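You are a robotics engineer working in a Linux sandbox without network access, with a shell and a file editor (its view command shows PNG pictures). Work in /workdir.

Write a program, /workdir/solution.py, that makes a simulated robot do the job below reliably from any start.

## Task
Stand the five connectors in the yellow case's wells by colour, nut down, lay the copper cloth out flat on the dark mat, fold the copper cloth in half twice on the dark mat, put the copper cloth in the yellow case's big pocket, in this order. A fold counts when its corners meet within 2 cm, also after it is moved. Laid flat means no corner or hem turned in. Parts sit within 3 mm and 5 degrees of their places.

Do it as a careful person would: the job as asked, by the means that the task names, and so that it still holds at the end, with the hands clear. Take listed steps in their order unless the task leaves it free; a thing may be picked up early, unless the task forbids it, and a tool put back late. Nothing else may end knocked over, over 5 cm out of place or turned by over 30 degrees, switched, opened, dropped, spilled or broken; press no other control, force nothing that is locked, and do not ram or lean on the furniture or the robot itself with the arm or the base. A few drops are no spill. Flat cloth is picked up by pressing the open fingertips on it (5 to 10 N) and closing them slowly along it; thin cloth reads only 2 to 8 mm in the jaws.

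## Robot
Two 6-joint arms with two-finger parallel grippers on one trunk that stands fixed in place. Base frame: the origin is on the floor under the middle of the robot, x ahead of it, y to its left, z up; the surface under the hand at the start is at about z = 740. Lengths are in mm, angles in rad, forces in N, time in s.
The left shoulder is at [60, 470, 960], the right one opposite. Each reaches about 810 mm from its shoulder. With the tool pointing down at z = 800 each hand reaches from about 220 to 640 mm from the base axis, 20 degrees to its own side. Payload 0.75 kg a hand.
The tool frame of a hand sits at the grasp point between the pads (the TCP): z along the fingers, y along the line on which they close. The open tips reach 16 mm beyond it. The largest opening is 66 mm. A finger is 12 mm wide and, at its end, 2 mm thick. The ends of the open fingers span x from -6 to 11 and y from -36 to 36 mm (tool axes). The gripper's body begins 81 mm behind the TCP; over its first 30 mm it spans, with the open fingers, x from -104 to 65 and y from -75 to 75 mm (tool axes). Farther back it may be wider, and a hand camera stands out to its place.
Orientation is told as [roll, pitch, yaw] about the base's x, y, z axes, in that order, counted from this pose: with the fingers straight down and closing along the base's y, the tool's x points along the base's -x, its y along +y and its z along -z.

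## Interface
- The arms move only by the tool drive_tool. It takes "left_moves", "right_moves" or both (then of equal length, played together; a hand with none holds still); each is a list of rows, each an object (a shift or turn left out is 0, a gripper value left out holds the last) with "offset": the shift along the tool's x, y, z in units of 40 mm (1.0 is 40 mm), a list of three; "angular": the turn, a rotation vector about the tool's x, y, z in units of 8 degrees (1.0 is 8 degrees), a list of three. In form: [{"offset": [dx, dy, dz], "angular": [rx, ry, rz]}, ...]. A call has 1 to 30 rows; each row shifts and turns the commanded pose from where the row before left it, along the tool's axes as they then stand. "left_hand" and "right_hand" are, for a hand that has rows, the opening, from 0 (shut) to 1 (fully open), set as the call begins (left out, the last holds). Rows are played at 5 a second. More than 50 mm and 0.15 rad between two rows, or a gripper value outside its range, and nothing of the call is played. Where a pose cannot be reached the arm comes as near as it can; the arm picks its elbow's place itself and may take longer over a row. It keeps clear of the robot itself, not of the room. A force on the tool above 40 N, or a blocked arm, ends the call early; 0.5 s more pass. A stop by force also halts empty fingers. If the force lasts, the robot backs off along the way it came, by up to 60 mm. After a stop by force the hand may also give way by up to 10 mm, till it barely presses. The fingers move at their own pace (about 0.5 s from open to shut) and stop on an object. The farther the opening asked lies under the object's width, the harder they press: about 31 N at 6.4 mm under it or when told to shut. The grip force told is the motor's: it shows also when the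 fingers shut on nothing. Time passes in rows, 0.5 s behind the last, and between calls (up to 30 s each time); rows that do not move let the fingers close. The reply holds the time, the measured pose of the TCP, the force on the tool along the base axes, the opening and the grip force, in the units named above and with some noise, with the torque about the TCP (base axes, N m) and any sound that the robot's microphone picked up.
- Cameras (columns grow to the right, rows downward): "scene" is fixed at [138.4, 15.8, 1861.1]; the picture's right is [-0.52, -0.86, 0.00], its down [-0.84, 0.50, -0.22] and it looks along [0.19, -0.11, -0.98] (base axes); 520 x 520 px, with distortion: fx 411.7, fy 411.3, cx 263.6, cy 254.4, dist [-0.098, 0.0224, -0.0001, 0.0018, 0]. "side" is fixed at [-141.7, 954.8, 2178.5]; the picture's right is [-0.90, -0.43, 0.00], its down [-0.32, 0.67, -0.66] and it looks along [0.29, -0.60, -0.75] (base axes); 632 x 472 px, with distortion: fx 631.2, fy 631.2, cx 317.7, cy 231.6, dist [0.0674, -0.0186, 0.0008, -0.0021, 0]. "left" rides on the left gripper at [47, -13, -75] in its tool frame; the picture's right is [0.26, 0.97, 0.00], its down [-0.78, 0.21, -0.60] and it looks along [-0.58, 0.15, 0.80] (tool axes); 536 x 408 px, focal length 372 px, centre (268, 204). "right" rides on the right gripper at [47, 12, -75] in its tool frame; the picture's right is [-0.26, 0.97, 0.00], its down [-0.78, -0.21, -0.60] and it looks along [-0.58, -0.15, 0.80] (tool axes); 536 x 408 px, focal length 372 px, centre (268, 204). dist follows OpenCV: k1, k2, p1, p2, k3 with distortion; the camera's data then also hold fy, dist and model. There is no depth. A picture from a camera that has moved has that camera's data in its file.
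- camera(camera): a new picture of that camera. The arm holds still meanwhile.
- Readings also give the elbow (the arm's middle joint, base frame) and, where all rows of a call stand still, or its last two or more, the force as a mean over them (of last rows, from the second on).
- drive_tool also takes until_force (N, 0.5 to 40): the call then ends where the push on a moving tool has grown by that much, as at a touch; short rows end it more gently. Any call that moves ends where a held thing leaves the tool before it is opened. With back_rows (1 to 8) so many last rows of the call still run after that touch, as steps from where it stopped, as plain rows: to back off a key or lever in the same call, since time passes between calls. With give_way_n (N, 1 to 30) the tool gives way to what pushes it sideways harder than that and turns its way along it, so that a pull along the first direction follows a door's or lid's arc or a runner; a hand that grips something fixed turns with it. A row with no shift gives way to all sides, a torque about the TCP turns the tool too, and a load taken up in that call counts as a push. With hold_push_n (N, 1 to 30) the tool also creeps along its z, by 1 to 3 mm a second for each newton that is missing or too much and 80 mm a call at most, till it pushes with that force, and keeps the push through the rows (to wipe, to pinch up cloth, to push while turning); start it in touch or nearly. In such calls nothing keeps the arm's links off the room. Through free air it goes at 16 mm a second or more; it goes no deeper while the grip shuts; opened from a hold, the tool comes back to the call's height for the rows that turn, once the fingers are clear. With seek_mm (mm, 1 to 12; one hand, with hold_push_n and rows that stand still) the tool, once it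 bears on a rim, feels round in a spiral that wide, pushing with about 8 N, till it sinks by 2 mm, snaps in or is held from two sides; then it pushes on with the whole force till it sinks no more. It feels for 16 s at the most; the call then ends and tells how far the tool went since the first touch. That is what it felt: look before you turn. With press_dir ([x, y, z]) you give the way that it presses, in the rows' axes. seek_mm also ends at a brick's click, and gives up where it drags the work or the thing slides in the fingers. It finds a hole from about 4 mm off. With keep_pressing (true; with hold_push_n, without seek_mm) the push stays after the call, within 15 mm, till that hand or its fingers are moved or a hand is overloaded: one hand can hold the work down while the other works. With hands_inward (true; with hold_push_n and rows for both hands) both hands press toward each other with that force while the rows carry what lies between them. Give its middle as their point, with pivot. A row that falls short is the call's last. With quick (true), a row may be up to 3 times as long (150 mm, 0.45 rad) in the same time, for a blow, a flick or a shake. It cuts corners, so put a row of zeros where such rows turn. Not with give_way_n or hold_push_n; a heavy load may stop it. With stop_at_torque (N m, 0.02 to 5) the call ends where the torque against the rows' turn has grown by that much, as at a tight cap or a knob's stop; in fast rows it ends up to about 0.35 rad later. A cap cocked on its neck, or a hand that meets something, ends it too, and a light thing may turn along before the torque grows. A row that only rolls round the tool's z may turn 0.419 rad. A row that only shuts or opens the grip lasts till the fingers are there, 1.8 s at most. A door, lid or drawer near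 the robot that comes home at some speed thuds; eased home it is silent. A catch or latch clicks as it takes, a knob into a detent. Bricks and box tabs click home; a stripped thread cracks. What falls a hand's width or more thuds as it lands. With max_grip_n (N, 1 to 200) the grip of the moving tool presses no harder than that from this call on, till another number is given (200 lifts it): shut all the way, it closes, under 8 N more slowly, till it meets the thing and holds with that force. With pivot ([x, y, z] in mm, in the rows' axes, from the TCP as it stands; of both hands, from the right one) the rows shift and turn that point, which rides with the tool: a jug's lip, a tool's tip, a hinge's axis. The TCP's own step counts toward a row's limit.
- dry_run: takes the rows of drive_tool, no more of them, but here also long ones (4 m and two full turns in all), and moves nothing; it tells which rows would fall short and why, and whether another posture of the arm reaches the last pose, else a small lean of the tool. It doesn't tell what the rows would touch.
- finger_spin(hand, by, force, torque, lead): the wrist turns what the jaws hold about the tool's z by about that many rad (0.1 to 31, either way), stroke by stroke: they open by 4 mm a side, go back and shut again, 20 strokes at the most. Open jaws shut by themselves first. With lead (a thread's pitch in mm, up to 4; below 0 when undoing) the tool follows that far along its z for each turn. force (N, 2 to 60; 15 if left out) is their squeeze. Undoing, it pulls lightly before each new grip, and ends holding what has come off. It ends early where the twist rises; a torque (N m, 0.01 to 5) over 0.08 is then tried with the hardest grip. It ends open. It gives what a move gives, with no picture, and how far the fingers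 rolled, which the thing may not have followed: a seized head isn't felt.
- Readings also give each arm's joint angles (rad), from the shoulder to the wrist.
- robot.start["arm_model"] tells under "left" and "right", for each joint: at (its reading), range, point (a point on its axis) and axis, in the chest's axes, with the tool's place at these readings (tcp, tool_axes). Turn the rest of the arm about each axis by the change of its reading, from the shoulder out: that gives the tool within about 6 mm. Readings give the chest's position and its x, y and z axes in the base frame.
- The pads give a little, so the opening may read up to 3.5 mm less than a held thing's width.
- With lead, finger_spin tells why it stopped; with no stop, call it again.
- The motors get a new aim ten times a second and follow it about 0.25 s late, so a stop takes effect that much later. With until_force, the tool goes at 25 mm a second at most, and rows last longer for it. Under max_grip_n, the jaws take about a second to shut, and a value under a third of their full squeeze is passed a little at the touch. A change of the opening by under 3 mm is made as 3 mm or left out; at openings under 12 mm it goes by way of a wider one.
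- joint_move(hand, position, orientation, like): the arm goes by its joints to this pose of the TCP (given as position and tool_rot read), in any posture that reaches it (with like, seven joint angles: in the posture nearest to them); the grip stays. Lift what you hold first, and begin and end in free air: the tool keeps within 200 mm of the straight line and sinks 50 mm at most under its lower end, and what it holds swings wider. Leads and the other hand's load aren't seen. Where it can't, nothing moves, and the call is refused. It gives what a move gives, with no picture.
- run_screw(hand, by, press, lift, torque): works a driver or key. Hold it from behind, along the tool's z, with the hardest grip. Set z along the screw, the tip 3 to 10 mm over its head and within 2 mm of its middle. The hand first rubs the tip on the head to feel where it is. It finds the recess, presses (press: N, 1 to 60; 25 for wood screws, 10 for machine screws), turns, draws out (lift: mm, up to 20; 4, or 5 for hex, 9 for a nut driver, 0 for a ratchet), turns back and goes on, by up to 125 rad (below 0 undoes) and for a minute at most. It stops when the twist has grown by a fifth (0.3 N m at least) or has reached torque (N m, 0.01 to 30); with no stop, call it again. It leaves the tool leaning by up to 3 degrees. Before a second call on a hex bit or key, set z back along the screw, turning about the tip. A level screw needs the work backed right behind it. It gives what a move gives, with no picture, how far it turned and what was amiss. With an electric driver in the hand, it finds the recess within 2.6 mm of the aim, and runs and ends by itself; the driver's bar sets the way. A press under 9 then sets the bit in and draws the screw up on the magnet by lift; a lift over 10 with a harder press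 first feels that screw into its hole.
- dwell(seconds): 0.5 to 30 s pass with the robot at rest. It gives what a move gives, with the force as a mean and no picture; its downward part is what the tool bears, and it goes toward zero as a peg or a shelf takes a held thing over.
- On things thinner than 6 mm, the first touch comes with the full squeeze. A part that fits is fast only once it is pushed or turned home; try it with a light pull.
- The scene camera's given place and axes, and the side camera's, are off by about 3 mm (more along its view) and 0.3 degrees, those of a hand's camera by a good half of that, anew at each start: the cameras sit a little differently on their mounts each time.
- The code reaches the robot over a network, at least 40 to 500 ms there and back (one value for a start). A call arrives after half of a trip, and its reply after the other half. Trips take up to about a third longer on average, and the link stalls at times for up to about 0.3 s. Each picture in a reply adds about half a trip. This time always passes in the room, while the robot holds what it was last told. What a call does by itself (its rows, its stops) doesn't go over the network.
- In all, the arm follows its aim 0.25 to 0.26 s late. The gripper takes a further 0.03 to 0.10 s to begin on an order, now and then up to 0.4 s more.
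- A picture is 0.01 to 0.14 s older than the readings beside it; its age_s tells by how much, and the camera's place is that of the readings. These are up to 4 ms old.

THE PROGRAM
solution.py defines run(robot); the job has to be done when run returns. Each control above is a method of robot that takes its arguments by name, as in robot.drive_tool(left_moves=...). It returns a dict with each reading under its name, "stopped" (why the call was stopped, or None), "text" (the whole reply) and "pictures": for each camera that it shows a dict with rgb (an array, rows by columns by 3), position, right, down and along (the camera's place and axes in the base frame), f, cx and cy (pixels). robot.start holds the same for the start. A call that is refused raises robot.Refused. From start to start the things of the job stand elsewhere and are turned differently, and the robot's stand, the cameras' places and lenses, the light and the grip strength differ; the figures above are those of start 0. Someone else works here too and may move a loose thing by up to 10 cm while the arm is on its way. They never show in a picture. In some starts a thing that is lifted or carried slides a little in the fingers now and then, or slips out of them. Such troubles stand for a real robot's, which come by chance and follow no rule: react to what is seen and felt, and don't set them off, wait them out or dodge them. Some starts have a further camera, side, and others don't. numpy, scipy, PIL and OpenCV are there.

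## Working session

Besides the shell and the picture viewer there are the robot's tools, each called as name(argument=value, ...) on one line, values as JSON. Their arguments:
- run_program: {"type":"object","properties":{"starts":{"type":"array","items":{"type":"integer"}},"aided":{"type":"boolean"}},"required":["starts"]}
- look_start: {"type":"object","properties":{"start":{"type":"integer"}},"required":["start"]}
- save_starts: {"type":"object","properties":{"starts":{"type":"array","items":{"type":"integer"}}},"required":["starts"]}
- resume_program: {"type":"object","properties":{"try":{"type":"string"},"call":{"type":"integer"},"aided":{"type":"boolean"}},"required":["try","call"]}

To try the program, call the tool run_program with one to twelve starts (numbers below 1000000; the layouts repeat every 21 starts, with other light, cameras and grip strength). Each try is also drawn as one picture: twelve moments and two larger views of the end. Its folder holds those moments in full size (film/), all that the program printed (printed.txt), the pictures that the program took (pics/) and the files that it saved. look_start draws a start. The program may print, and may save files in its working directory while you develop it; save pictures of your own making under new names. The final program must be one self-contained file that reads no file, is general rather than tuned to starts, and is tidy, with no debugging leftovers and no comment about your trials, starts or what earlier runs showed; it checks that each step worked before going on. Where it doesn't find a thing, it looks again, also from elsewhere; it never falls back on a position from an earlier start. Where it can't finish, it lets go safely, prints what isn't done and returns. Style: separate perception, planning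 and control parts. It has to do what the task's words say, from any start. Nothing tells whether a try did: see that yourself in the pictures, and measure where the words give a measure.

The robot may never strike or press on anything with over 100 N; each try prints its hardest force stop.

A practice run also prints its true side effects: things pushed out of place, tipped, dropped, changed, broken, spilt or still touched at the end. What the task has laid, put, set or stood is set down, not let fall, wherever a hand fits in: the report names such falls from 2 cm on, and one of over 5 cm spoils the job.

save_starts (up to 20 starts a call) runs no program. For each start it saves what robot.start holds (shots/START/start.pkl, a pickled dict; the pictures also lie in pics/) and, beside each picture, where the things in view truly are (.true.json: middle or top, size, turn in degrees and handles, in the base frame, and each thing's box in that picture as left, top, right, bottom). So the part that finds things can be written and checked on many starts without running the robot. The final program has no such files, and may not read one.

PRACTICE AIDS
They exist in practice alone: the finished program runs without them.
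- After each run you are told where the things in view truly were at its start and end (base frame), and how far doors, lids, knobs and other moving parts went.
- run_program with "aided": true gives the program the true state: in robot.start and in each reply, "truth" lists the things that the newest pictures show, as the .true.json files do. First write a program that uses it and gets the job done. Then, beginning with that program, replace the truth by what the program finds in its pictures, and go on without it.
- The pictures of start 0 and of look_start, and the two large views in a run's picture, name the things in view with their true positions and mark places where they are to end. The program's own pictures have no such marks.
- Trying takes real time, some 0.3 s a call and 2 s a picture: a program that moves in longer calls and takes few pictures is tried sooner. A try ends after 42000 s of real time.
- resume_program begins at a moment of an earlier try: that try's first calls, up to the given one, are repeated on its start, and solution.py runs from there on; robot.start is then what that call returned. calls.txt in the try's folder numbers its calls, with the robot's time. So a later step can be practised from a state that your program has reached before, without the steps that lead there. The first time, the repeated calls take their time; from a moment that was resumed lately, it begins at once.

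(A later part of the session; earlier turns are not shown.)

```bash
cd /workdir; cat src/35_cloth.py src/40_planning.py
```

```text
# ======================================================================================
# Perception: the cloth
# ======================================================================================

TABLE = Plan((150, -660), (740, 640), 1.5)
SEEN_WIDER = 5.0


class Tip:
    """A pointed place on the cloth's outline.

    flaw is how far it is from a square corner, rise how high it stands over the table.
    """

    def __init__(self, xy, outward, flaw=0.0, rise=0.0):
        self.xy, self.outward, self.flaw, self.rise = np.asarray(xy, float), unit(outward), flaw, rise

    def shifted(self, by):
        return Tip(self.xy + by, self.outward, self.flaw, self.rise)

    def inside(self, depth):
        return self.shifted(-depth * self.outward)

    def flat(self):
        """The tip as it would lie if it were not raised."""
        return Tip(self.xy + min(self.rise ** 2 / 40, self.rise) * self.outward, self.outward, self.flaw)


def copper_map(view, grid, z):
    """Where on a grid of points at that height the picture shows copper cloth."""
    pixels = view.project(at_height(grid, z))
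    chroma = view.sample(view.chroma, pixels)
    redness = chroma[..., 0] - 0.45 * chroma[..., 1]
    seen = view.shows(pixels, none_of(DARK, RED, YELLOW))
    slate = ndimage.maximum_filter(view.labels == SLATE, 7)
    mask = seen & (redness > np.where(view.pick(slate, pixels, False), 0.14, 0.17))
    return cv2.morphologyEx(mask.astype(np.uint8), cv2.MORPH_OPEN, np.ones((3, 3)))


class Shape:
    """The cloth's outline from above, as points STEP mm apart, anticlockwise."""

    STEP = 2.0

    def __init__(self, contour):
        if cv2.contourArea(contour.astype(np.float32), True) < 0:
            contour = contour[::-1]
        contour = ndimage.gaussian_filter1d(contour, 1.2, axis=0, mode="wrap")
        closed = np.vstack([contour, contour[:1]])
        run = np.r_[0, np.cumsum(norm(np.diff(closed, axis=0)))]
        stations = np.arange(0, run[-1], self.STEP)
        self.points = np.stack([np.interp(stations, run, closed[:, k]) for k in (0, 1)], 1)
        moments = cv2.moments(self.points.astype(np.float32))
        self.share = moments["m00"] / CLOTH_SIDE ** 2
        self.middle = np.array([moments["m10"], moments["m01"]]) / moments["m00"]

    @staticmethod
    def seen_in(view):
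        """The largest patch of cloth on the table, or None."""
        contours, _ = cv2.findContours(copper_map(view, TABLE.xy, MAT_Z + 2), cv2.RETR_EXTERNAL, cv2.CHAIN_APPROX_NONE)
        largest = max(contours, key=cv2.contourArea, default=None)
        if largest is None or cv2.contourArea(largest) * TABLE.cell ** 2 < 0.05 * CLOTH_SIDE ** 2:
            return None
        return Shape(TABLE.to_xy(largest[:, 0]))

    def stretch(self, index, first, last):
        """The points from first to last mm along the outline from a point."""
        steps = np.arange(round(first / self.STEP), round(last / self.STEP) + 1)
        return self.points[(index + steps) % len(self.points)]

    def tip_at(self, index, leg=40):
        legs = [self.stretch(index, -leg, -8)[::-1], self.stretch(index, 8, leg)]
        ways = [unit(part[-4:].mean(0) - part[:4].mean(0)) for part in legs]
        bends = [np.abs((part - part.mean(0)) @ left_of(along)).max() for part, along in zip(legs, ways)]
        angle = wrap(heading(ways[0]) - heading(ways[1]) - np.pi) + np.pi
        normals = left_of(np.array(ways))
        point = self.points[index]
        offsets = [(part.mean(0) - point) @ normal for part, normal in zip(legs, normals)]
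        blunt = norm(np.linalg.lstsq(normals, offsets, rcond=0.1)[0])
        flaw = sum(bends) + max(0.0, blunt - 3) + 20 * abs(angle - np.pi / 2)
        outward = unit(point - self.stretch(index, -24, 24).mean(0))
        return Tip(point + 2.5 * outward, outward, flaw)

    def tips(self):
        """All pointed places, the most like a corner first."""
        before, after = (np.roll(self.points, k, 0) for k in (8, -8))
        bulge = ((self.points - before) * -left_of(unit(after - before))).sum(1)
        peaks = (bulge == ndimage.maximum_filter1d(bulge, 15, mode="wrap")) & (bulge > 4)
        return sorted((self.tip_at(index) for index in np.flatnonzero(peaks)), key=lambda tip: tip.flaw)

    def farthest(self, direction):
        return self.tip_at(int((self.points @ direction).argmax()))

    def core(self):
        """A place deep inside it, toward the near left."""
        places = Plan(self.points.min(0), self.points.max(0), 10.0).xy.reshape(-1, 2)
        return min(places, key=lambda xy: max(self.beyond(xy), -65) + 0.03 * (xy[0] - xy[1]))

    def box(self):
        """The corners of the tightest rectangle round it, anticlockwise."""
        corners = cv2.boxPoints(cv2.minAreaRect(self.points.astype(np.float32))).astype(float)
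        return corners[np.argsort(heading((corners - corners.mean(0)).T))]

    def corners(self):
        """The tips toward the rectangle's corners."""
        box = self.box()
        return [self.farthest(unit(box[k] - box[k - 1]) + unit(box[k] - box[k - 3])) for k in range(4)]

    def frame(self):
        """Where the outer lines of its four sides meet, anticlockwise from the near right."""
        box = self.box()
        normals, offsets = [], []
        for a, b in zip(np.roll(box, 1, 0), box):
            along = unit(b - a)
            run, depth = (self.points - a) @ along, (self.points - a) @ left_of(along)
            near = (depth < 45) & (np.abs(run / norm(b - a) - 0.5) < 0.38)
            run, depth, line = run[near], depth[near], np.zeros(2)
            for slack in (20, 10, 5, 3, 3) * int(near.sum() > 10):
                miss = depth - np.polyval(line, run)
                line = np.polyfit(run, depth, 1, w=1 / np.hypot(1, np.maximum(miss, -0.3 * miss) * 2 / slack))
            normals.append(left_of(along) - line[0] * along)
            offsets.append(normals[-1] @ a + line[1])
        return np.array([np.linalg.solve([normals[k], normals[k - 3]], [offsets[k], offsets[k - 3]]) for k in range(4)])

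    def beyond(self, xy):
        """How far a point lies outside the outline (below 0: inside)."""
        return -cv2.pointPolygonTest(self.points.astype(np.float32), (float(xy[0]), float(xy[1])), True)

    def dents(self, least):
        """Places where the outline falls short of its frame by more than that, the deepest first."""
        corners = self.frame()
        border = np.vstack([np.linspace(a, b, 40, endpoint=False) for a, b in zip(corners, np.roll(corners, -1, 0))])
        depths = np.array([self.beyond(xy) for xy in border])
        dents = []
        for k in np.argsort(-depths):
            if depths[k] > least and all(norm(border[k] - dent.xy) > 65 for dent in dents):
                inner = self.points[norm(self.points - border[k]) < depths[k] + 2].mean(0)
                dents.append(Tip(inner, border[k] - inner, flaw=depths[k]))
        return dents


def side_middles(corners):
    """The middles of a frame's sides with their ways outward: right, far, left, near."""
    middles = (corners + np.roll(corners, -1, 0)) / 2
    return [Tip(middles[k], middles[k] - middles[k - 2]) for k in range(4)]


def frame_tips(corners):
    """A frame's corners with their ways outward: near right, far right, far left, near left."""
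    return [Tip(corners[k], unit(corners[k] - corners[k - 1]) + unit(corners[k] - corners[k - 3])) for k in range(4)]


def side_lengths(corners):
    return norm(np.roll(corners, -1, 0) - corners)


def tip_near(view, tip, z, slack):
    """The tip as a hand's camera shows it from close by; None if it isn't within slack."""
    plan = Plan(tip.xy - 25 - slack, tip.xy + 25 + slack, 0.75)
    offsets = plan.xy[copper_map(view, plan.xy, z + tip.rise) > 0] - tip.xy
    along, across = offsets @ tip.outward, offsets @ left_of(tip.outward)
    near = (np.abs(across) < max(16, 0.7 * slack)) & (along > -10 - slack)
    if near.sum() < 40:
        return None
    reach = along[near] - 0.15 * np.abs(across[near])
    offset = offsets[near][reach > reach.max() - 0.8].mean(0)
    return tip.shifted(offset) if norm(offset) < slack else None


def tip_in_space(inner, outer, tip, z, slack):
    """The tip with its rise, from a view from over the cloth and one from over the tip."""
    first, second = (tip_near(view, Tip(tip.xy, tip.outward, tip.flaw), z, slack) for view in (inner, outer))
    if first is None or second is None:
        return second
    slopes = [(seen.xy - view.eye[:2]) / (view.eye[2] - z) for seen, view in ((first, inner), (second, outer))]
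    rise = np.clip((first.xy - second.xy) @ tip.outward / ((slopes[0] - slopes[1]) @ tip.outward), 0, 30)
    return Tip(second.xy - rise * slopes[1], tip.outward, tip.flaw, rise)


def hem_near(view, spot, z, slack=25):
    """The spot moved onto the hem as a hand's camera shows it; None if no hem is within slack."""
    runs, across = np.arange(-slack, slack, 0.5), np.arange(-22, 22.1, 2)
    grid = spot.xy + runs[None, :, None] * spot.outward + across[:, None, None] * left_of(spot.outward)
    ends = [runs[line > 0].max() for line in copper_map(view, grid, z) if line.any()]
    if len(ends) < 8 or np.median(ends) > slack - 2:
        return None
    return spot.shifted(np.median(ends) * spot.outward)


def lies_at(view, hem, z):
    """Whether cloth lies on the mat just inside that place of a hem."""
    runs, across = np.arange(4, 14, 0.5), np.arange(-12, 12.1, 1)
    grid = hem.xy - runs[None, :, None] * hem.outward + across[:, None, None] * left_of(hem.outward)
    return copper_map(view, grid, z).mean() > 0.5


def bluntness(view, corner, z):
    """By how much a corner of the flat cloth is cut off, as a hand's camera shows it."""
    plan = Plan(corner.xy - 60, corner.xy + 60, 0.75)
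    points = plan.xy[copper_map(view, plan.xy, z) > 0]
    if not len(points):
        return 60.0
    slant = 0.6
    right, ahead, left = ((points @ turned(corner.outward, angle)).max() for angle in (-slant, 0.0, slant))
    return ((right + left) / 2 / np.cos(slant) - ahead) / np.tan(slant)


def innermost_line(shade):
    """The thin dark line that crosses all rows of a grey picture nearest to its plain first columns.

    Gives its column in each row.
    """
    slopes = np.arange(-2, 3)
    curvatures = [ndimage.gaussian_filter(shade, 1.6, order=order) for order in ((2, 0), (1, 1), (0, 2))]
    gains = []
    for slope in slopes:
        a, b = unit((-slope, 1))
        ridge = a * a * curvatures[0] + 2 * a * b * curvatures[1] + b * b * curvatures[2]
        ridge = sum(np.roll(ridge, (k, k * slope), (0, 1)) for k in range(-int(7 * b), int(7 * b) + 1))
        grain = 1.48 * np.median(np.abs(ridge[:, :60])) + 1e-6
        strength = np.clip(ridge / grain - 1.7, -1, 1.2) * np.exp((200 - np.arange(shade.shape[1])) / 80)
        gains.append(strength - 0.25 * (abs(slope) != 1))
    total, steps = np.zeros(shade.shape[1]), []
    for gain in np.swapaxes(gains, 0, 1):
        options = gain + [ndimage.shift(total, slope, order=0, cval=-1e9) for slope in slopes]
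        total = options.max(0)
        steps.append(slopes[options.argmax(0)])
    columns = [int(total.argmax())]
    for step in steps[:0:-1]:
        columns.append(columns[-1] - step[columns[-1]])
    return columns[::-1]


class Stack:
    """The free corners of the folded cloth from close by: the top layer's, and those that show under it.

    spread is how far apart they lie, offset the way from the top one to the others.
    """

    def __init__(self, view, corner, z):
        across, along = np.arange(-50, 50.1, 0.5), np.arange(-115, 20, 0.5)
        grid = corner.xy + across[:, None, None] * left_of(corner.outward) + along[None, :, None] * corner.outward
        shade = view.sample(view.logs.mean(-1), view.project(at_height(grid, z + 6)))
        edge = grid[np.arange(len(grid)), innermost_line(shade)]
        reach = ndimage.gaussian_filter1d(edge @ corner.outward, 2)
        self.top = edge[reach > reach.max() - 0.7].mean(0)

        chroma = view.sample(cv2.GaussianBlur(view.chroma, (0, 0), 1), view.project(at_height(grid, z + 2)))
        alike = norm(chroma - np.median(chroma[:, :60], (0, 1))) < 0.4
        patches = ndimage.label(ndimage.binary_opening(alike, np.ones((3, 3))))[0]
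        cloth = grid[patches == np.bincount(patches[:, :60].ravel()).argmax()]
        lower = np.array([cloth[(cloth @ turned(corner.outward, angle)).argmax()] for angle in (-0.45, 0.45)])
        self.offset = lower.mean(0) - self.top
        self.spread = max(*norm(lower - self.top), norm(lower[0] - lower[1]))


# ======================================================================================
# Planning
# ======================================================================================

def finger_room(p, gap, posts):
    """The least distance from the fingers, which widen upward, to posts [x, y, top, radius]."""
    x, y, z = moved(np.linalg.inv(frame_of(p)), posts[:, :3]).T
    rise = np.maximum(TIP - z, 0)
    beside = np.maximum(np.abs(x) - 10 - 0.3 * rise, 0)
    behind = np.maximum(np.abs(y) - gap / 2 - 3 - 0.22 * rise, np.maximum(gap / 2 - np.abs(y), -5))
    room = np.where(beside > 0, np.hypot(beside, np.maximum(behind, 0)), behind) - posts[:, 3]
    return np.min(room[z < TIP + 3], initial=100.0)


def roomiest(arm, poses, gap, posts, dislike):
    """Of the poses that the arm has, also higher up, the one that leaves the fingers most room; or None."""
    for p in sorted(poses, key=lambda p: dislike(p) - min(finger_room(p, gap, posts), 16)):
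        if arm.takes(p) and arm.joints_for(raised(p, 90)) is not None:
            return p
    return None


def standing_grip(arm, connector, foot, gap, posts):
    """The pose that takes a standing connector from above. Near the robot's plate it leans inward, far off outward."""
    bearing, z = arm.bearing(foot), foot[2] + connector.grip_height
    poses = []
    for yaw in bearing + np.arange(-100, 101, 5) * DEG:
        lean = min(0.0, 1.2 * most_lean_ahead(at_height(foot, z - TIP), yaw) - 0.02) / max(np.cos(yaw), 0.1)
        poses += [pose(foot, z, yaw, (lean + more) * way(yaw)) for more in (0.0, 0.2, 0.4) if lean > -0.62]
    return roomiest(arm, poses, gap, posts, lambda p: 2 * abs(p[3] - bearing) + 20 * norm(p[4:]))


def lying_grip(arm, connector, where, gap, posts, leans):
    """The pose that takes a lying connector across its body, leaning toward its nut by one of the leans."""
    middle, nutward = connector.middle(where), unit(-where[:2, 2])
    bearing = arm.bearing(middle)
    poses = []
    for way_round, lean, roll, aside in itertools.product((1, -1), leans, (0, -0.2, 0.2), range(-6, 7, 2)):
        if way_round * lean > -0.5:
            yaw = bearing + wrap(heading(way_round * nutward) - bearing)
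            z = middle[2] - connector.radius + 2.5 + FINGER_HALF * abs(np.sin(lean)) + gap / 2 * abs(roll)
            across = left_of(nutward)
            poses.append(by_tips(pose(middle[:2] + aside * across, z, yaw, lean * nutward + roll * across)))

    def dislike(p):
        off = moved(np.linalg.inv(frame_of(p)), middle)
        return abs(p[3] - bearing) + 0.3 * abs(off[1]) + 20 * abs(p[4:] @ left_of(nutward)) + 3 * abs(p[4:] @ nutward)

    return roomiest(arm, poses, gap, posts, dislike)


def holding_poses(arm, held, where, height=0.0):
    """Poses that bring a held thing into that frame, turned any way about the vertical through it at that height."""
    pivot = frame(np.eye(3), moved(where, height * UP))
    return [pose_of(pivot @ twist(np.r_[yaw * UP, 0, 0, 0]) @ np.linalg.inv(pivot) @ where @ np.linalg.inv(held),
                    arm.bearing(pivot[:2, 3])) for yaw in np.arange(0, 360, 5) * DEG]


def resting_pose(arm, connector, held, where, posts):
    """The pose that sets a held connector down in that frame, turned so that a lying one is across the arm's line."""
    bearing = arm.bearing(connector.middle(where))
    poses = [p for p in holding_poses(arm, held, where, connector.side_height) if abs(p[3] - bearing) < 2.3]

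    def dislike(p):
        nutward = -(frame_of(p) @ held)[:2, 2]
        return 0.2 * abs(p[3] - bearing) - min(arm.slack(p), 70) / 20 - 2 * nutward @ way(bearing - 1.2)

    return roomiest(arm, poses, 0.0, posts, dislike)


def low_path(start, end, posts):
    """A way for a connector's foot, round the posts if that lets it stay lower. Gives its turning point and height."""
    def height(via):
        points = np.vstack([np.linspace(start, via, 30), np.linspace(via, end, 30)])
        near = norm(posts[:, None, :2] - points).min(1) < posts[:, 3] + 28
        return max(CASE_RIM_Z, posts[near, 2].max(initial=0.0)) + 18

    vias = [(start + end) / 2] + [end + (-50, dy) for dy in (0, -30, 30)] + [end + (55, dy) for dy in (0, -60, 60)]
    via = min(vias, key=lambda via: height(via) + 0.03 * (norm(via - start) + norm(end - via)))
    return via, height(via)


def pinch_pose(arm, tip, z, depth, tilt=0.0, liked_lean=0.0):
    """Fingers that close on the tip's outward line, depth mm inside it, the outer one lower by tilt.

    Both fingertips have to bear, so the hand may only lean across that line, on which it then
    sets their lower edges. Where that is not enough to reach, the line is turned.
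    """
    xy = tip.xy - depth * tip.outward
    bearing = arm.bearing(xy)
    swing = wrap(heading(tip.outward) + np.pi / 2 - bearing, np.pi)
    for share in np.arange(1, -0.01, -0.05):
        yaw = bearing + share * swing
        closing = left_of(way(yaw)) * np.sign(left_of(way(yaw)) @ tip.outward)
        for lean in sorted(np.arange(-0.36, 0.76, 0.03), key=lambda lean: abs(lean - liked_lean)):
            edge = FINGER_HALF * np.clip(lean / 0.1, -1, 1)
            p = by_tips(pose(xy + edge * way(yaw), z + edge * np.sin(lean), yaw, lean * way(yaw) - tilt * closing))
            if arm.takes(p) and arm.joints_for(raised(p, 55)) is not None:
                return p
    return None


def ridge_pose(arm, spot, z, liked_lean):
    """Fingers that close across the spot's outward line, and so raise a ridge along it."""
    return pinch_pose(arm, Tip(spot.xy, left_of(spot.outward)), z, 0.0, liked_lean=liked_lean)


def pinch_cost(arm, tip):
    """How awkward the tip is for this arm, in rad of leaning and turning."""
    p = pinch_pose(arm, tip, MAT_Z, 11)
    if p is None:
        return np.inf
    return norm(p[4:]) + 2 * abs(way(p[3]) @ tip.outward)


def share_out(arms, tips):
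    """Gives two tips to the hands. Returns how awkward that is, and which hand takes which."""
    spots = dict(zip(HANDS, sorted(tips, key=lambda tip: -tip.xy[1])))
    across = unit(spots["left"].xy - spots["right"].xy)[1]
    return sum(pinch_cost(arms[hand], spots[hand]) for hand in HANDS) + 1 - across, spots


def turns_over(spots, shape):
    """Whether cloth that is lifted by these tips and drawn toward the robot lands on its other face."""
    return left_of(spots["left"].xy - spots["right"].xy) @ (shape.middle - spots["right"].xy) > 0


def best_edge(arms, pairs, shape):
    """Of pairs of neighbouring corners, the one to lay the cloth by. Turning it over undoes curls."""
    def cost(pair):
        awkward, spots = share_out(arms, pair)
        return 10 * awkward + pair[0].flaw + pair[1].flaw - 10 * turns_over(spots, shape)

    return share_out(arms, min(pairs, key=cost))[1]


def best_tip(arm, shape):
    """The tip of a heap that looks most like a free corner; None if the arm reaches none."""
    costs = {tip: tip.flaw + 8 * pinch_cost(arm, tip) + 0.1 * tip.xy.sum() for tip in shape.tips()[:6]}
    return min((tip for tip in costs if np.isfinite(costs[tip])), key=costs.get, default=None)


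MOST_DENT = 13.0
# How blunt the corners may look, from the near right on: to need no smoothing, and to pass after it.
NEAT_CORNERS, FLAT_CORNERS = (9, 5, 5, 9), (9, 7, 7, 9)


def turned_in(corners, limits):
    """Where those corners are bent that are blunter than their limits."""
    return [Tip(tip.inside(tip.flaw + 4).xy, tip.outward, flaw=tip.flaw + 4)
            for tip, limit in zip(corners, limits) if tip.flaw > limit]


def cloth_place(mat):
    """Where the middle of the flat cloth should be: on the mat, and in good reach of both hands."""
    return np.array([np.clip(432, mat[0] - 32, mat[0] + 25), mat[1] + 19])


def strip_place(mat):
    """Where the middle of the first fold should be: on the mat, and with room for both hands side by side."""
    return np.array([469.0, np.clip(-20, mat[1] - 34, mat[1] + 34)])


def hangs_over(shape, mat):
    """Whether the cloth reaches the bench's near edge, which runs just outside the mat."""
    return shape.points[:, 0].min() < mat[0] - MAT_HALF - 34


def is_square(shape):
    """Whether all of the cloth lies open, but for its corners."""
    corners = shape.frame()
    hems_whole = all(norm(corners - dent.xy).min() < 45 for dent in shape.dents(MOST_DENT))
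    return shape.share > 0.94 and side_lengths(corners).min() > CLOTH_SIDE - 16 and hems_whole


def lies_ready(shape, mat):
    """Whether the open cloth lies on the mat, straight and in reach."""
    corners = shape.frame()
    askew = heading(corners[1] + corners[2] - corners[0] - corners[3])
    return (np.abs(unplaced(mat, corners)).max() < MAT_HALF + 2 and abs(askew) < 10 * DEG
            and norm(shape.middle - cloth_place(mat)) < 35 and corners[:, 0].min() > 240)


def measures(shape, length, width, slack):
    """Whether the cloth fills a rectangle with these sides along x and y. Layers that miss each other lengthen them."""
    corners = shape.frame()
    filled = shape.share * CLOTH_SIDE ** 2 / cv2.contourArea(corners.astype(np.float32))
    excess = side_lengths(corners) - SEEN_WIDER - [length, width] * 2
    return filled > 0.88 and excess.min() > -32 and excess.max() < slack


def top_shift(stack):
    """How far to draw the packet's top corner: toward the robot, and away from the fold, which gives less."""
    return np.array([np.clip(stack.offset[0] + 2, -30, 0), np.clip(0.7 * (stack.offset[1] - 3), 0, 12)])


def pocket_entry(case):
    """The middle of the pocket's wall on the mat's side, pointing into the pocket."""
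    inward = way(case[2] - np.pi / 2)
    return Tip(placed(case, POCKET_MIDDLE) - CASE_HALF[1] * inward, inward)


def packet_place(case):
    """Where the near end of the second fold should lie: in reach, and nearly in line with the pocket."""
    entry, y = pocket_entry(case).xy, -90.0
    return np.array([np.clip(entry[0] - CLOTH_SIDE / 4 - 0.35 * (y - entry[1]), 325, 390), y])


def beyond_pocket(shape, case):
    """How far the cloth reaches beyond the pocket's floor."""
    return (np.abs(unplaced(case, shape.points) - POCKET_MIDDLE) - POCKET_HALF).max()
```

```bash
cd /workdir; sed -n 343,392p src/80_cloth.py; cat dev/e60.py dev/c7.py dev/c8.py; cat dev/build.py dev/ed.py
```

```text
    def lay_triangle(self):
        """Lifts the roll by both ends and lays it so that its loose corners point to the robot.

        The right hand keeps its corner. Gives where that lies.
        """
        half = norm(self.tips("left") - self.tips("right")) / 2 - 2
        middle = np.array([545, self.job.mat[1] / 2 + 50])
        ends = {hand: Tip(middle, (0, SIDE[hand])).inside(-half - self.held[hand].depth) for hand in HANDS}

        def over(shift, height, tilt=0.0):
            return self.over(ends, height, tilt, shift)

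        self.carry([self.lift_off(HANDS), over((-205, 80), 170), over((-250, 0), 290)], pace=24, rest=4)
        self.carry([over((-235, 0), 215), over((-45, 0), 50, 0.3), over((0, 0), 26, 0.5)], pace=20)
        self.release(self.over({"left": ends["left"]}, self.LAY_HEIGHT, self.LAY_TILT))
        return ends["right"]

    def lay_again(self, shape):
        corners = shape.corners()
        self.lay_by(best_edge(self.arms, zip(corners, corners[1:] + corners[:1]), shape), shape)

    def lay_by_near_edge(self, shape):
        self.lay_by(share_out(self.arms, sorted(shape.corners(), key=lambda tip: tip.xy[0])[:2])[1], shape)

    def turn_over(self, shape):
        """Lays the cloth by its far corners, which brings up what was turned under."""
        self.lay_by(share_out(self.arms, sorted(shape.corners(), key=lambda tip: tip.xy[0])[2:])[1], shape)

    def lay_by(self, corners, shape):
        spots = self.take(corners)
        for hold in self.held.values():
            hold.face = OTHER_FACE if turns_over(spots, shape) else SAME_FACE
        self.lay_by_edge()

    def lay_by_edge(self):
        """Hangs the cloth from two neighbouring corners and lays it toward the robot, its far hem dragging."""
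        middle = cloth_place(self.job.mat) + (self.DRAWN_ALONG, 0)
        diagonals = {hand: np.array([-1, SIDE[hand]]) for hand in HANDS}
        targets = {hand: Tip(middle + diagonal * CLOTH_SIDE / 2, diagonal) for hand, diagonal in diagonals.items()}

        def over(run, height, tilt=0.0):
            """Tips that are turned over are bent down, and upright fingers bend them back."""
            return self.over(targets, height, tilt * (1.0 if self.held["left"].face == SAME_FACE else 0.2), (run, 0))

        start, first = self.lift_off(HANDS), over(200, 300)
        half_way = {hand: (start[hand] + first[hand]) / 2 for hand in HANDS}
        self.carry([start, half_way, first, over(270, 345, self.BACK_TILT), over(300, 345)], pace=25, rest=2)
        self.carry([over(run, height) for run, height in ((240, 270), (150, 215), (40, 215), (10, 345))], pace=28)
        farthest = min(362, self.job.mat[0] + MAT_HALF - targets["left"].xy[0] - 18)
        self.carry([over(farthest, 340)], pace=25, rest=4)
def experiment(job):
    LIMIT[0]=640; BY_TRUTH[0]=True
    v=int(abs(job.rig.readings['right_position'][1])*10)%2
    Spreading.BACK_TILT=(1.1,1.4)[v]
    SUM.append('V%d'%v)
    try:
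        job.survey(); print('mat',job.mat,'case',job.case)
        SUM.append('END%d'%len(Packing(job).run()))
    except TimeUp: SUM.append('TIME')
    finally: builtins.print(*SUM,'t%d'%job.rig.readings['clock'])

def I(a): return str(np.rint(a).astype(int).tolist()).replace(' ','')
def F1(a): return str(np.round(np.asarray(a,float),1).tolist()).replace(' ','')
def _fmt(a):
    if isinstance(a,Tip): return 'Tip(%s,%d,f%.0f)'%(I(a.xy),heading(a.outward)/DEG,a.flaw)
    if isinstance(a,Connector): return a.name
    if isinstance(a,dict): return '{'+' '.join(k[0]+':'+_fmt(v) for k,v in a.items())+'}'
    if isinstance(a,(Shape,list)) or callable(a): return ''
    if isinstance(a,np.ndarray): return I(a)
    return '%.2f'%a if isinstance(a,float) else str(a)
SUM=[]; LIMIT=[1e9]
class TimeUp(Exception): pass
def _wrap(cls,name,after=None,short=None,before=None):
    f=getattr(cls,name)
    def g(self,*a,**k):
        if short:
            if self.rig.readings['clock']>LIMIT[0]: raise TimeUp
            print('[%d] %s t=%d'%(NCALL[0],name.upper(),self.rig.readings['clock']),*[_fmt(x) for x in a]); SUM.append(short+(a[0].name[0] if a and isinstance(a[0],Connector) else ''))
        if before: before(self,*a,**k)
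        try: r=f(self,*a,**k)
        except Setback as e:
            if short and not hasattr(e,'told'): print('   [%d] SETBACK'%NCALL[0],e); SUM.append('!'); e.told=1
            raise
        if after: after(self,r,*a,**k)
        return r
    g.__name__=name
    setattr(cls,name,g)
def corners_now(job):
    t=cloth_truth(job)
    return np.array(t['own_corners'],float) if t else None
def meet(c,strip):
    D=norm(c[:,None]-c[None]); return np.sort(D,1)[:,1].max() if strip else D.max()
def _shape(self,shape):
    t=cloth_truth(self.job); F=shape.frame()
    c=np.array(t['own_corners']) if t else np.zeros((4,3))
    print('[%d] SHAPE %.3f/%s'%(NCALL[0],shape.share,t and t['lies_open']),'true',I(c))
    last=[s for s in ['x']+SUM if s[0] in 'DSLBFWGx'][-1].replace('Dt','Ft')
    if shape.share>.68 or last[0] in 'FW': print('      frame',I(F),I(side_lengths(F)),[_fmt(d) for d in shape.dents(8)])
    SUM.append('%d'%(100*t['lies_open']) if t else '?')
    if last[0] in 'FW' and t:
        m=meet(c,t['lies_open']>.4); print('      MEET %.0f'%m,'beyond %.0f'%beyond_pocket(shape,self.job.case) if last=='W' else ''); SUM.append('(%.0f)'%m)
def _touch(self,r,poses,gap,push):
    print('   [%d] touch %d'%(NCALL[0],gap),*['%s miss%s at%s yaw %.0f lean %.0f'%(h[0],I((self.rig.pose(h)-p)[:3]),I(self.tips(h)[:2]),p[3]/DEG,norm(p[4:])/DEG) for h,p in poses.items()])
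def _shut(self,r,hands,push,*a,**k):
    c=''
    if isinstance(self,Spreading):
        self.rig.look(list(hands)[0]); c=corners_now(self.job)
    print('   [%d] gaps'%NCALL[0],[self.rig.gap(h) for h in hands],'at',[I(self.tips(h)-(0,0,744))+I(self.rig.pose(h)[4:]/DEG) for h in hands],'' if c is None or len(c)==0 else I(c))
def _take(self,r,*a,**k): print('   took',_fmt(r))
def _loc(self,r,spots,poses): print('   located',*['%s%s rise %.0f'%(h[0],I(r[h].xy-spots[h].xy),r[h].rise) for h in r])
def _hems(self,r,hems,*a,**k): c=corners_now(self.job); print('   [%d] hems'%NCALL[0],*[h[0]+I(r[h].xy-hems[h].xy) for h in r],'' if c is None else I(c))
def _prerel(self,poses,*a,**k):
    if isinstance(self,Folding):
        self.rig.look('left' if 'left' in poses else 'scene'); c=corners_now(self.job); print('   [%d] low'%NCALL[0],[I(self.tips(h)-(0,0,744)) for h in poses],'' if c is None else I(c))
_slide=Rig.slide
def slide(self,hand,start,finish,push):
    a=self.pose(hand)-start; _slide(self,hand,start,finish,push); print('   [%d] slid'%NCALL[0],hand[0],I(finish[:2]),'miss',I(a[:3]),I((self.pose(hand)-finish)[:3]))
Rig.slide=slide
_wrap(Handling,'locate',_loc); _wrap(Folding,'find_hems',_hems); pass
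_wrap(Handling,'shape',_shape); _wrap(Handling,'touch_down',_touch); _wrap(Handling,'shut',_shut); _wrap(Handling,'take',_take)
for n,s in (('open_out','O'),('lay_again','A'),('lay_by_near_edge','An'),('turn_over','At'),('draw_out','D'),('lay_triangle','S'),('lay_by_edge','L'),('smooth','B'),('fetch','G')): _wrap(Spreading,n,short=s)
for n,s in (('halve','F1'),('quarter','F2'),('square_up','FQ'),('stow','W')): _wrap(Folding,n,short=s)

def true_conn(job,c):
    for t in job.rig.readings.get('truth') or []:
        if t['name'].startswith(c.name): return t
def _round(self,r,*a): print('   [%d] loose'%NCALL[0],{k:(I(w[:3,3]),'up' if w[2,2]>.9 else int(heading(-w[:2,2])/DEG),round(float(s),2)) for k,(w,s) in self.loose.items()},'seated',sorted(self.seated))
def _picked(self,r,c,gap,plan): p=self.rig.pose('right'); print('   [%d] picked'%NCALL[0],I(p[:3]),I(p[3:]/DEG),'gap',self.rig.gap('right'),'held',F1(self.held[:3,3]))
def _aim(self,r,c): print('   [%d] aim held'%NCALL[0],F1(self.held[:3,3]),I(self.held[:2,2]/DEG),'case',F1(self.job.case[:2]),'depth %.0f'%self.depth())
def _line(self,r,c,yaw): print('   [%d] mouth'%NCALL[0],F1((self.rig.pose('right')-r)[:3]),'yaw',int(yaw/DEG))
def _press(self,r): print('   [%d] pressed depth %.1f'%(NCALL[0],self.depth())); SUM.extend(['p']*(not r))
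def _carried(self,r,c,goal): print('   [%d] carried, low %.0f'%(NCALL[0],self.lowest(c,self.rig.pose('right'))))
def _seat(self,r,c): t=true_conn(self.job,c); print('   truth',t and (t['centre'],t.get('foot_top_z')),'well',I(self.well(c)))
_wrap(Seating,'look_round',_round); _wrap(Seating,'pick_up',_picked); _wrap(Seating,'aim',_aim); _wrap(Seating,'line_up',_line); _wrap(Seating,'press_home',_press); _wrap(Seating,'carry',_carried)
_wrap(Seating,'seat',_seat,short='s'); _wrap(Seating,'stand_up',short='u'); _wrap(Seating,'set_down',short='d')
_lies=lies_at
def lies_at(view,hem,z):
    r=_lies(view,hem,z); c=corners_now(JOB[0]); print('   [%d] lifted'%NCALL[0],I(moved(view.tool,TIP*UP)-(0,0,744)),'TOP ONLY' if r else 'lower held','' if c is None else I(c)); SUM.extend(['t']*int(r)); return r
_carry=Handling.carry
def carry(self,stations,**k):
    _carry(self,stations,**k)
    if isinstance(self,Folding) and k.get('rest')==3:
        self.rig.look('scene'); c=corners_now(self.job); print('   [%d] hanging'%NCALL[0],[I(self.tips(h)-(0,0,744)) for h in stations[0]],'' if c is None else I(c))
Handling.carry=carry

_carry2=Handling.carry
def carry(self,stations,**k):
    if isinstance(self,Folding) and SUM[-1] in('FQ','W') and len(stations)>3:
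        n=3 if SUM[-1]=='FQ' else len(stations)-2
        _carry2(self,stations[:n],**k); self.rig.look('scene'); c=corners_now(self.job); print('   [%d] towing'%NCALL[0],I(self.tips('right')-(0,0,744)),'' if c is None else I(c)); _carry2(self,stations[n:],**k)
    else: _carry2(self,stations,**k)
ORDER=[[0,1,2,3]]
def _order(self,shape):
    c=corners_now(self.job)
    if c is None: return
    m=c.mean(0); ORDER[0]=[int(np.argmax((c[:,:2]-m[:2])@d)) for d in ((-1,-1),(1,-1),(1,1),(-1,1))]; print('   order',ORDER[0])
_wrap(Folding,'halve',before=_order)
def REL(job):
    c=corners_now(job)
    if c is None: return ''
    c=c[ORDER[0]]; return ' '.join(I(c[k]-c[0]) for k in (1,2,3))+' bottom '+I(c[0])+' 3d %.0f'%meet(c,0)
def _stack(self,r,shape):
    print('   [%d] STACK %.1f'%(NCALL[0],r),'offset',I(self.stack.offset),'top',I(self.stack.top),REL(self.job)); SUM.append('e%.0f'%r)
def _above(self,tips,z=MAT_Z):
    for h,v in self.look_along({h:Tip(t.xy,-t.outward) for h,t in tips.items()},-35).items(): print('   [%d] ABOVE'%NCALL[0],h,F1(tips[h].xy),F1(tips[h].outward*100))
def _prestack(self,shape):
    if support_z(shape.middle,self.job.mat,self.job.case)==MAT_Z: _above(self,{'left':frame_tips(shape.frame())[3]})
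_wrap(Folding,'look_at_stack',_stack,before=_prestack)
_wrap(Folding,'draw_top',short='Dt')
_bl=bluntness
def bluntness(view,corner,z):
    r=_bl(view,corner,z); c=corners_now(JOB[0]); t=''
    if c is not None:
        k=norm(c[:,:2]-corner.xy).argmin(); d=np.sort(norm(c-c[k]))[1:3]; t='short %.0f z %.0f sides %s'%((corner.xy-c[k,:2])@corner.outward,c[k,2]-743,I(d))
    print('   [%d] BLUNT %.1f'%(NCALL[0],r),I(corner.xy),t); return r
def _fold(self,r,fold,run,tilt): print('   [%d] FOLDGRIP'%NCALL[0],'run %d tilt %.2f'%(run,tilt),'held' if r else 'MISSED',I(fold.xy),REL(self.job)); SUM.append('g%.0f'%self.rig.gap('right') if r else 'm')
_wrap(Folding,'take_fold',_fold)

_strip=Folding.look_at_strip
def look_at_strip(self,shape):
    t=frame_tips(shape.frame()); _above(self,{'left':t[3],'right':t[0]}); r=_strip(self,shape); c=corners_now(self.job); SUM.append('e%.0f'%r)
    if c is None: return r
    c=c[ORDER[0]]; print('   [%d] STRIP %.1f'%(NCALL[0],r),'L',I(c[3]-c[2]),'R',I(c[0]-c[1]))
    return meet(c,1)-5 if BY_TRUTH[0] else r
BY_TRUTH=[False]
Folding.look_at_strip=look_at_strip

_lbe=Spreading.lay_by_edge
def lay_by_edge(self):
    print('   [%d] FACE'%NCALL[0],self.held['left'].face,self.rig.gap('left'),self.rig.gap('right')); _lbe(self)
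Spreading.lay_by_edge=lay_by_edge
import sys,glob,pickle,base64,zlib
# build.py a.py,b.py [run call]...
src=''.join(open(f).read() for f in sorted(glob.glob('/workdir/src/*.py')))
if len(sys.argv)>1:
    st={}
    for run,c in zip(sys.argv[2::2],sys.argv[3::2]):
        st[run,int(c)]=base64.b64encode(zlib.compress(pickle.load(open(f'/workdir/runs/{run}/log.pkl','rb'))['check'][int(c)])).decode()
    src+=open('/workdir/dev/harness.py').read()+f'\nSTATES={st!r}\n'+''.join(open(f).read() for f in sys.argv[1].split(','))
compile(src,'solution.py','exec')
open('/workdir/solution.py','w').write(src)
def sub(f,a,b):
    f='/workdir/src/'+f.removesuffix('.py')+'.py'; s=open(f).read(); assert s.count(a)==1,(f,a,s.count(a)); open(f,'w').write(s.replace(a,b))
```

```bash
cd /workdir; cat dev/t92.py dev/t94.py; ls runs | tail; ls dev | wc -l
```

```text
import glob,re,json,sys,numpy as np
for d in sorted(glob.glob('/workdir/runs/%s_*'%sys.argv[1])):
    L=[l for l in open(d+'/log.txt') if 'text:' not in l]
    print('==',d[-3:],open(d+'/printed.txt').read().split()[0]); B=[]; steps=[]; c=None
    for l in L:
        m=re.match(r'\[\d+\] ([A-Z_]+) t=',l)
        if m and m[1] in('OPEN_OUT','LAY_AGAIN','LAY_BY_NEAR_EDGE','TURN_OVER','SMOOTH'): steps.append(dict(OPEN_OUT='O',LAY_AGAIN='A',LAY_BY_NEAR_EDGE='An',TURN_OVER='At',SMOOTH='B')[m[1]])
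        m=re.search(r'SHAPE (\S+) true (\S+)',l)
        if m: c=np.array(json.loads(m[2]),float)
        m=re.search(r'BLUNT (\S+) (\S+) short (\S+) z (\S+)',l)
        if m:
            k=int(np.linalg.norm(c[:,:2]-json.loads(m[2]),axis=1).argmin()); B.append('%s b%2.0f s%2s z%2s'%('K' if k%2 else ' ',float(m[1]),m[3],m[4]))
            if len(B)==4: print('  %-8s'%''.join(steps)[-8:],' |'.join(n+B[i] for n,i in (('NR',3),('FR',1),('FL',0),('NL',2)))); B=[]; steps=[]
        m=re.search(r'FACE (\S+)',l)
        if m: steps.append('+' if m[1]=='1' else '-')
        m=re.search(r'STRIP.*',l)
        if m: print('           ',m[0])
import glob,re,json,sys,numpy as np
I=lambda a:'('+','.join('%3d'%x for x in np.rint(a))+')'
for d in sorted(sum([glob.glob('/workdir/runs/%s_*'%r) for r in sys.argv[1:]],[])):
    L=[l for l in open(d+'/log.txt') if 'text:' not in l]; step=None; o=None
    for l in L:
        m=re.match(r'\[\d+\] ([A-Z_]+) t=',l)
        if m: step=m[1]
        m=re.search(r'order (.*)',l)
        if m: o=json.loads(m[1])
        m=re.search(r'SHAPE (\S+) true (\S+)',l); k=re.search(r'(hanging) .* (\[\[\S+\]\])$',l)
        if (m or k) and step in('QUARTER','SQUARE_UP','DRAW_TOP','STOW'):
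            c=np.array(json.loads((m or k)[2]),float)[o]; md=np.median(c,0); md[2]=743
            print('\n'+d[-3:]+(' K=NL' if o[3]%2 else ' K=NR') if k else '\n        ','hang' if k else step[:4].lower(),' '.join(n+I(p-md) for n,p in zip('NR FR FL NL'.split(),c)),'%2d'%np.linalg.norm(c[:,None]-c,axis=-1).max(),end=' ')
        m=re.search(r'STACK (\S+) offset (\S+)',l)
        if m: print('e',m[1],m[2],end=' ')
        m=re.search(r'slid l (\S+) miss (\S+) (\S+)',l)
        if m and step=='DRAW_TOP': print('slid',m[3],end=' ')
073_start178
073_start179
073_start180
073_start181
073_start182
073_start183
073_start184
073_start185
073_start186
073_start187
183
```

```bash
cd /workdir; for d in runs/073_* runs/071_*; do echo -n "${d: -3} "; tail -1 $d/printed.txt | cut -c1-400; done; cd dev; python3 t94.py 071 073; cat harness.py
```

```text
176 sw X ! sb so X ! sr sg X ! uw ! uo do do so ug dg dg sg uw ! uw ! uw ! uw ! END['white'] t596
177 sw X ! dw ! sb ! so ! do sr X ! dr ug ! uw ! so ! do TIME t918
178 sw sb X ! so ! do sr X ! sg X ! ub db ! so ur dr ! ub db ! ur dr dr TIME t900
179 sw sb X ! so X ! sr X ! sg ur dr dr sr END['blue', 'orange'] t724
180 sw sb X ! so X ! sr ub db ! uo do do so ! ub db db sb uo ! uo ! so ! uo ! END['green', 'orange'] t1118
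181 sw X ! sb so X ! sr sg X ! dg sw sg ! END['orange'] t773
182 sw sb X ! db so sr X ! dr sg X ! sb sr ! ug dg dg sg sr END[] t653
183 sw X ! sb so X ! sr X ! sg ! uw dw ! sg ! uw ! ur ! TIME t927
184 sw X ! sb X ! so sr X ! sg uw dw ! ub db db sb uw ! uw ! uw ! uw ! END['red', 'white'] t1060
185 sw X ! sb so X ! sr sg X ! uw dw ! uo ! sg uw ! uo ! uw ! uo ! uw ! uo ! uw ! uo ! END['orange', 'white'] t801
186 sw sb X ! so sr X ! sg X ! ub db db sb sr END['green'] t757
187 sw X ! sb so sr ! sg X ! sw ! ur dr dr sr ug dg dg sg sw END[] t652
156 V0 23 O D 42 S 49 L 94 F1 50 (10) e6 F2 27 (26) FQ g9 27 (32) e24 Dt 28 (32) e22 Dt 28 (36) e20 Dt 30 (48) e21 G D 38 O D 46 S 45 L 95 A TIME t658
157 V1 21 O D 44 S ! 31 O D 24 D 19 D 25 ! 25 G D 25 O D 46 S 47 L 95 B 98 At L 98 B 100 TIME t646
158 V0 22 O D 41 S 48 L 97 B 96 At L 98 B 99 F1 50 (12) e8 F2 27 (32) FQ g6 27 (22) e7 W g6 26 (15) e10 END0 t546
159 V1 21 O D 41 S 48 L 96 F1 51 (20) G D 33 O D 32 D 46 D 44 S 50 L 99 F1 50 (14) e11 F2 27 (22) TIME t688
160 V1 22 O D 36 S 42 L 97 F1 50 (26) e9 G D 36 O D 39 S 56 L 98 B 99 At L 96 A L 100 B 99 TIME t675
161 V0 19 O D 32 S 26 ! 27 O D 28 D 28 S 50 L 73 A L 97 B 100 At L 99 A L 95 B 97 At TIME t641
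162 V1 19 O D 39 S 45 L 95 F1 55 (38) G D 33 O D 55 S 52 L 98 F1 51 (12) e6 F2 25 (12) TIME t642
163 V1 19 O D 36 D 32 D 38 S 57 L 95 A L ! 20 O D ! 24 O D 41 S 49 L 98 B 99 A L 100 B 100 At TIME t655
164 V1 19 O D 44 S 45 L 99 F1 51 (12) e9 F2 27 (23) FQ g8 27 (27) e23 Dt 28 (20) e16 Dt 27 (22) e10 G D 42 O D 54 S 56 L 99 B 100 TIME t669
165 V1 21 O D 39 S 63 L 99 F1 52 (12) e9 F2 27 (24) FQ g8 26 (23) e24 Dt 27 (26) e21 Dt 28 (43) G D 40 O D 56 S 54 TIME t668
166 V0 18 O D 39 S 43 L 100 B 99 At L 98 F1 52 (23) e4 G D 28 O D 39 S 45 L ! 22 O D 37 D 38 S 47 TIME t662
167 V0 21 O D 42 S 53 L 81 A L 98 B 100 A L 100 F1 51 (10) e21 F2 26 (22) FQ g8 27 (28) e29 Dt 27 (27) e19 G D 28 O D 38 TIME t662

156 K=NL hang NR(  4,-10, 16) FR(  9,  2, 18) FL( -4, -2, 18) NL( -4, 18, 39) 37 
         quar NR(  4, -4,  0) FR( 14,  4,  6) FL( -4,  4,  4) NL( -4,-12, 16) 26 
         squa NR(  4, -4,  0) FR( 14,  4,  6) FL( -4,  4,  4) NL( -4,-20, 16) 31 e 23.9 [-12,20] slid [2,2,-2] 
         draw NR(  8,-10,  0) FR( 14, 11,  4) FL( -8, 10,  3) NL( -8,-11, 15) 32 e 22.4 [-9,20] slid [0,0,-2] 
         draw NR( 10,-18,  0) FR( 14,  7,  2) FL(-10, 11,  2) NL(-12, -7, 15) 35 e 20.1 [-7,18] slid [0,0,-3] 
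         draw NR( 13,-24,  0) FR( 16,  2,  0) FL(-13, 16,  0) NL(-15, -2, 12) 47 e 21.1 [-2,20] 
158 K=NR hang NR(  0,-19, 32) FR( -4,  0, 20) FL( 18,  0, 20) NL(  0,  9, 25) 28 
         quar NR(  2,-28,  0) FR( -7, -2,  0) FL(  5,  4,  1) NL( -2,  2,  7) 32 
         squa NR(  4,-18,  0) FR( -8,  0,  1) FL(  4,  4,  2) NL( -4,  0,  9) 22 e 7.2 [-6,1] 
         stow NR( -6, -3,  2) FR( -3, -1,  3) FL(  8,  2,  4) NL(  3,  1, 11) 15 e 10.4 [-8,-2] 
159 K=NL hang NR( -6,-12, 22) FR( -4,-10, 18) FL(  8, 10, 14) NL(  4, 24, 28) 37 
         quar NR( -7,-12,  0) FR( -2,  0,  0) FL(  2,  8,  3) NL(  4,  0, 15) 21 
162 K=NR hang NR(  3,-28, 19) FR( -3, -8, 22) FL( -4,  8, 25) NL(  5, 22, 25) 51 
         quar NR(  0, -1,  0) FR(  0,  0,  1) FL( -2,  1,  2) NL(  4,  0, 11) 11 
164 K=NL hang NR(  0,-17, 23) FR(  4, -9, 24) FL(  0,  9, 22) NL(  0, 23, 36) 42 
         quar NR(  8,  2,  1) FR(  6,  0,  3) FL( -6,  0,  1) NL( -8,-12, 13) 23 
         squa NR(  7,  2,  1) FR(  6,  0,  2) FL( -6,  0,  2) NL( -7,-18, 13) 27 e 22.6 [-1,22] slid [-4,-1,0] 
         draw NR(  8,  0,  0) FR(  8,  0,  2) FL( -8, 10,  0) NL(-12, -6,  5) 20 e 16.1 [3,15] slid [-3,-1,-1] 
         draw NR(  8, -2,  0) FR(  8, -1,  2) FL( -8, 11,  0) NL(-12,  1,  6) 22 e 9.9 [2,9] 
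165 K=NL hang NR(  3,-28, 17) FR( -3, -2, 17) FL( -3,  2, 17) NL( 17, 18, 21) 48 
         quar NR( -2, -8,  0) FR(  2,  0,  0) FL( -8,  0,  1) NL( 14,  2, 12) 23 
         squa NR( -2, -4,  0) FR(  2,  4,  1) FL( -6,  2,  1) NL( 14, -2, 12) 23 e 23.8 [-23,6] slid [1,3,-3] 
         draw NR(  8, -5,  0) FR(  1,  0,  1) FL(-17,  1,  0) NL( -1,  0, 12) 25 e 20.8 [-20,2] slid [-7,1,-2] 
         draw NR( 24, -2,  0) FR( 17,  3,  1) FL(-19,  2,  0) NL(-17, -4,  8) 43 
167 K=NL hang NR( 11,-22, 17) FR( 10,-12, 23) FL(-10, 14, 23) NL(-11, 12, 41) 46 
         quar NR( 10,  2,  0) FR(  8,  0,  2) FL( -8,  0,  6) NL( -8,-10,  3) 21 
         squa NR(  7,  3,  0) FR(  7,  2,  2) FL( -8, -2,  7) NL( -7,-21,  0) 27 e 28.5 [10,20] slid [-3,-1,-2] 
         draw NR(  8, -2,  0) FR(  8,  3,  1) FL( -8,  2,  5) NL(-11,-16,  0) 26 e 19.3 [5,7] 

# ---- development harness
import pickle, base64, zlib, traceback
np.set_printoptions(suppress=True, precision=2, linewidth=200)
import builtins, io
OUT = []
def print(*a):
    f = io.StringIO(); builtins.print(*a, file=f); OUT.append(f.getvalue())
VIEWS = []; NCALL = [0]; CHECK = {}
_call, _look = Rig.call, Rig.look
def call(self, control, **a):
    r = _call(self, control, **a); NCALL[0] += 1
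    if r.get("stopped"): print("  [%d] stopped:" % NCALL[0], r["stopped"])
    odd = [l for l in r.get("text", "").split("\n") if l != "taken" and not any(l.startswith(k) for k in ("clock", "left_", "right_", "chest", "left joints allow", "right joints allow"))]
    if odd: print("  [%d] text:" % NCALL[0], odd)
    snapshot(); return r
def look(self, camera):
    v = _look(self, camera)
    VIEWS.append(dict(call=NCALL[0], camera=camera, frame=v.frame, tool=v.tool, joints=v.joints, tone=v.tone, gap=getattr(v, 'gap', None), truth=self.readings.get("truth"),
                      poses={h: self.pose(h) for h in HANDS}, gaps={h: self.gap(h) for h in HANDS}))
    return v
Rig.call, Rig.look = call, look
JOB = [None]; FROM = [None]
def snapshot():
    j = JOB[0]
    if j is None: return
    r = j.rig
    CHECK[NCALL[0]] = pickle.dumps(dict(job={k: v for k, v in j.__dict__.items() if isinstance(v, (np.ndarray, int, float, str, bool, tuple, type(None)))},
        rig={k: v for k, v in r.__dict__.items() if k not in ("robot", "arms", "aims")}, errors={h: r.arms[h].errors for h in HANDS}))
def cloth_truth(j):
    for t in j.rig.readings.get("truth") or []:
        if t["name"] == "copper cloth": return t
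def tell(j, tag=""):
    t = cloth_truth(j)
    print("[%d] %s" % (NCALL[0], tag), "t=%.0f" % j.rig.readings["clock"], "gaps", j.rig.gap("left"), j.rig.gap("right"),
          t and (np.array(t["own_corners"]).astype(int).tolist(), t["lies_open"], t["top_z"]))
class _Start:
    def __init__(s, r): s.start = r
def run(robot):
    if STATES:
        sts = [(k, pickle.loads(zlib.decompress(base64.b64decode(v)))) for k, v in STATES.items()]
        key, st = min(sts, key=lambda s: abs(s[1]["rig"]["readings"]["clock"] - robot.start["clock"]) + 50 * np.abs(np.subtract(s[1]["rig"]["readings"]["left_joint angles"], robot.start["left_joint angles"])).sum())
        STATE_CALL = key[1]; FROM[0] = key; print("resumed", key, st["rig"]["readings"]["clock"], robot.start["clock"])
        job = Job(_Start(st["rig"]["readings"])); job.rig.robot = robot; job.rig.fixed_cameras = ['scene']
        job.__dict__.update(st["job"]); job.rig.__dict__.update(st["rig"]); NCALL[0] = STATE_CALL
        for h in HANDS: job.rig.arms[h].errors = st["errors"][h]
    else:
        job = Job(robot)
    JOB[0] = job
    try:
        experiment(job)
    except Exception:
        builtins.print('EXCEPTION')
        print("".join(l for l in traceback.format_exc().splitlines(True) if "^^" not in l and "~~" not in l)[-600:])
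    finally:
        pickle.dump(dict(views=VIEWS, check=CHECK), open("log.pkl", "wb"))
        open("log.txt", "w").write("".join(OUT))
```

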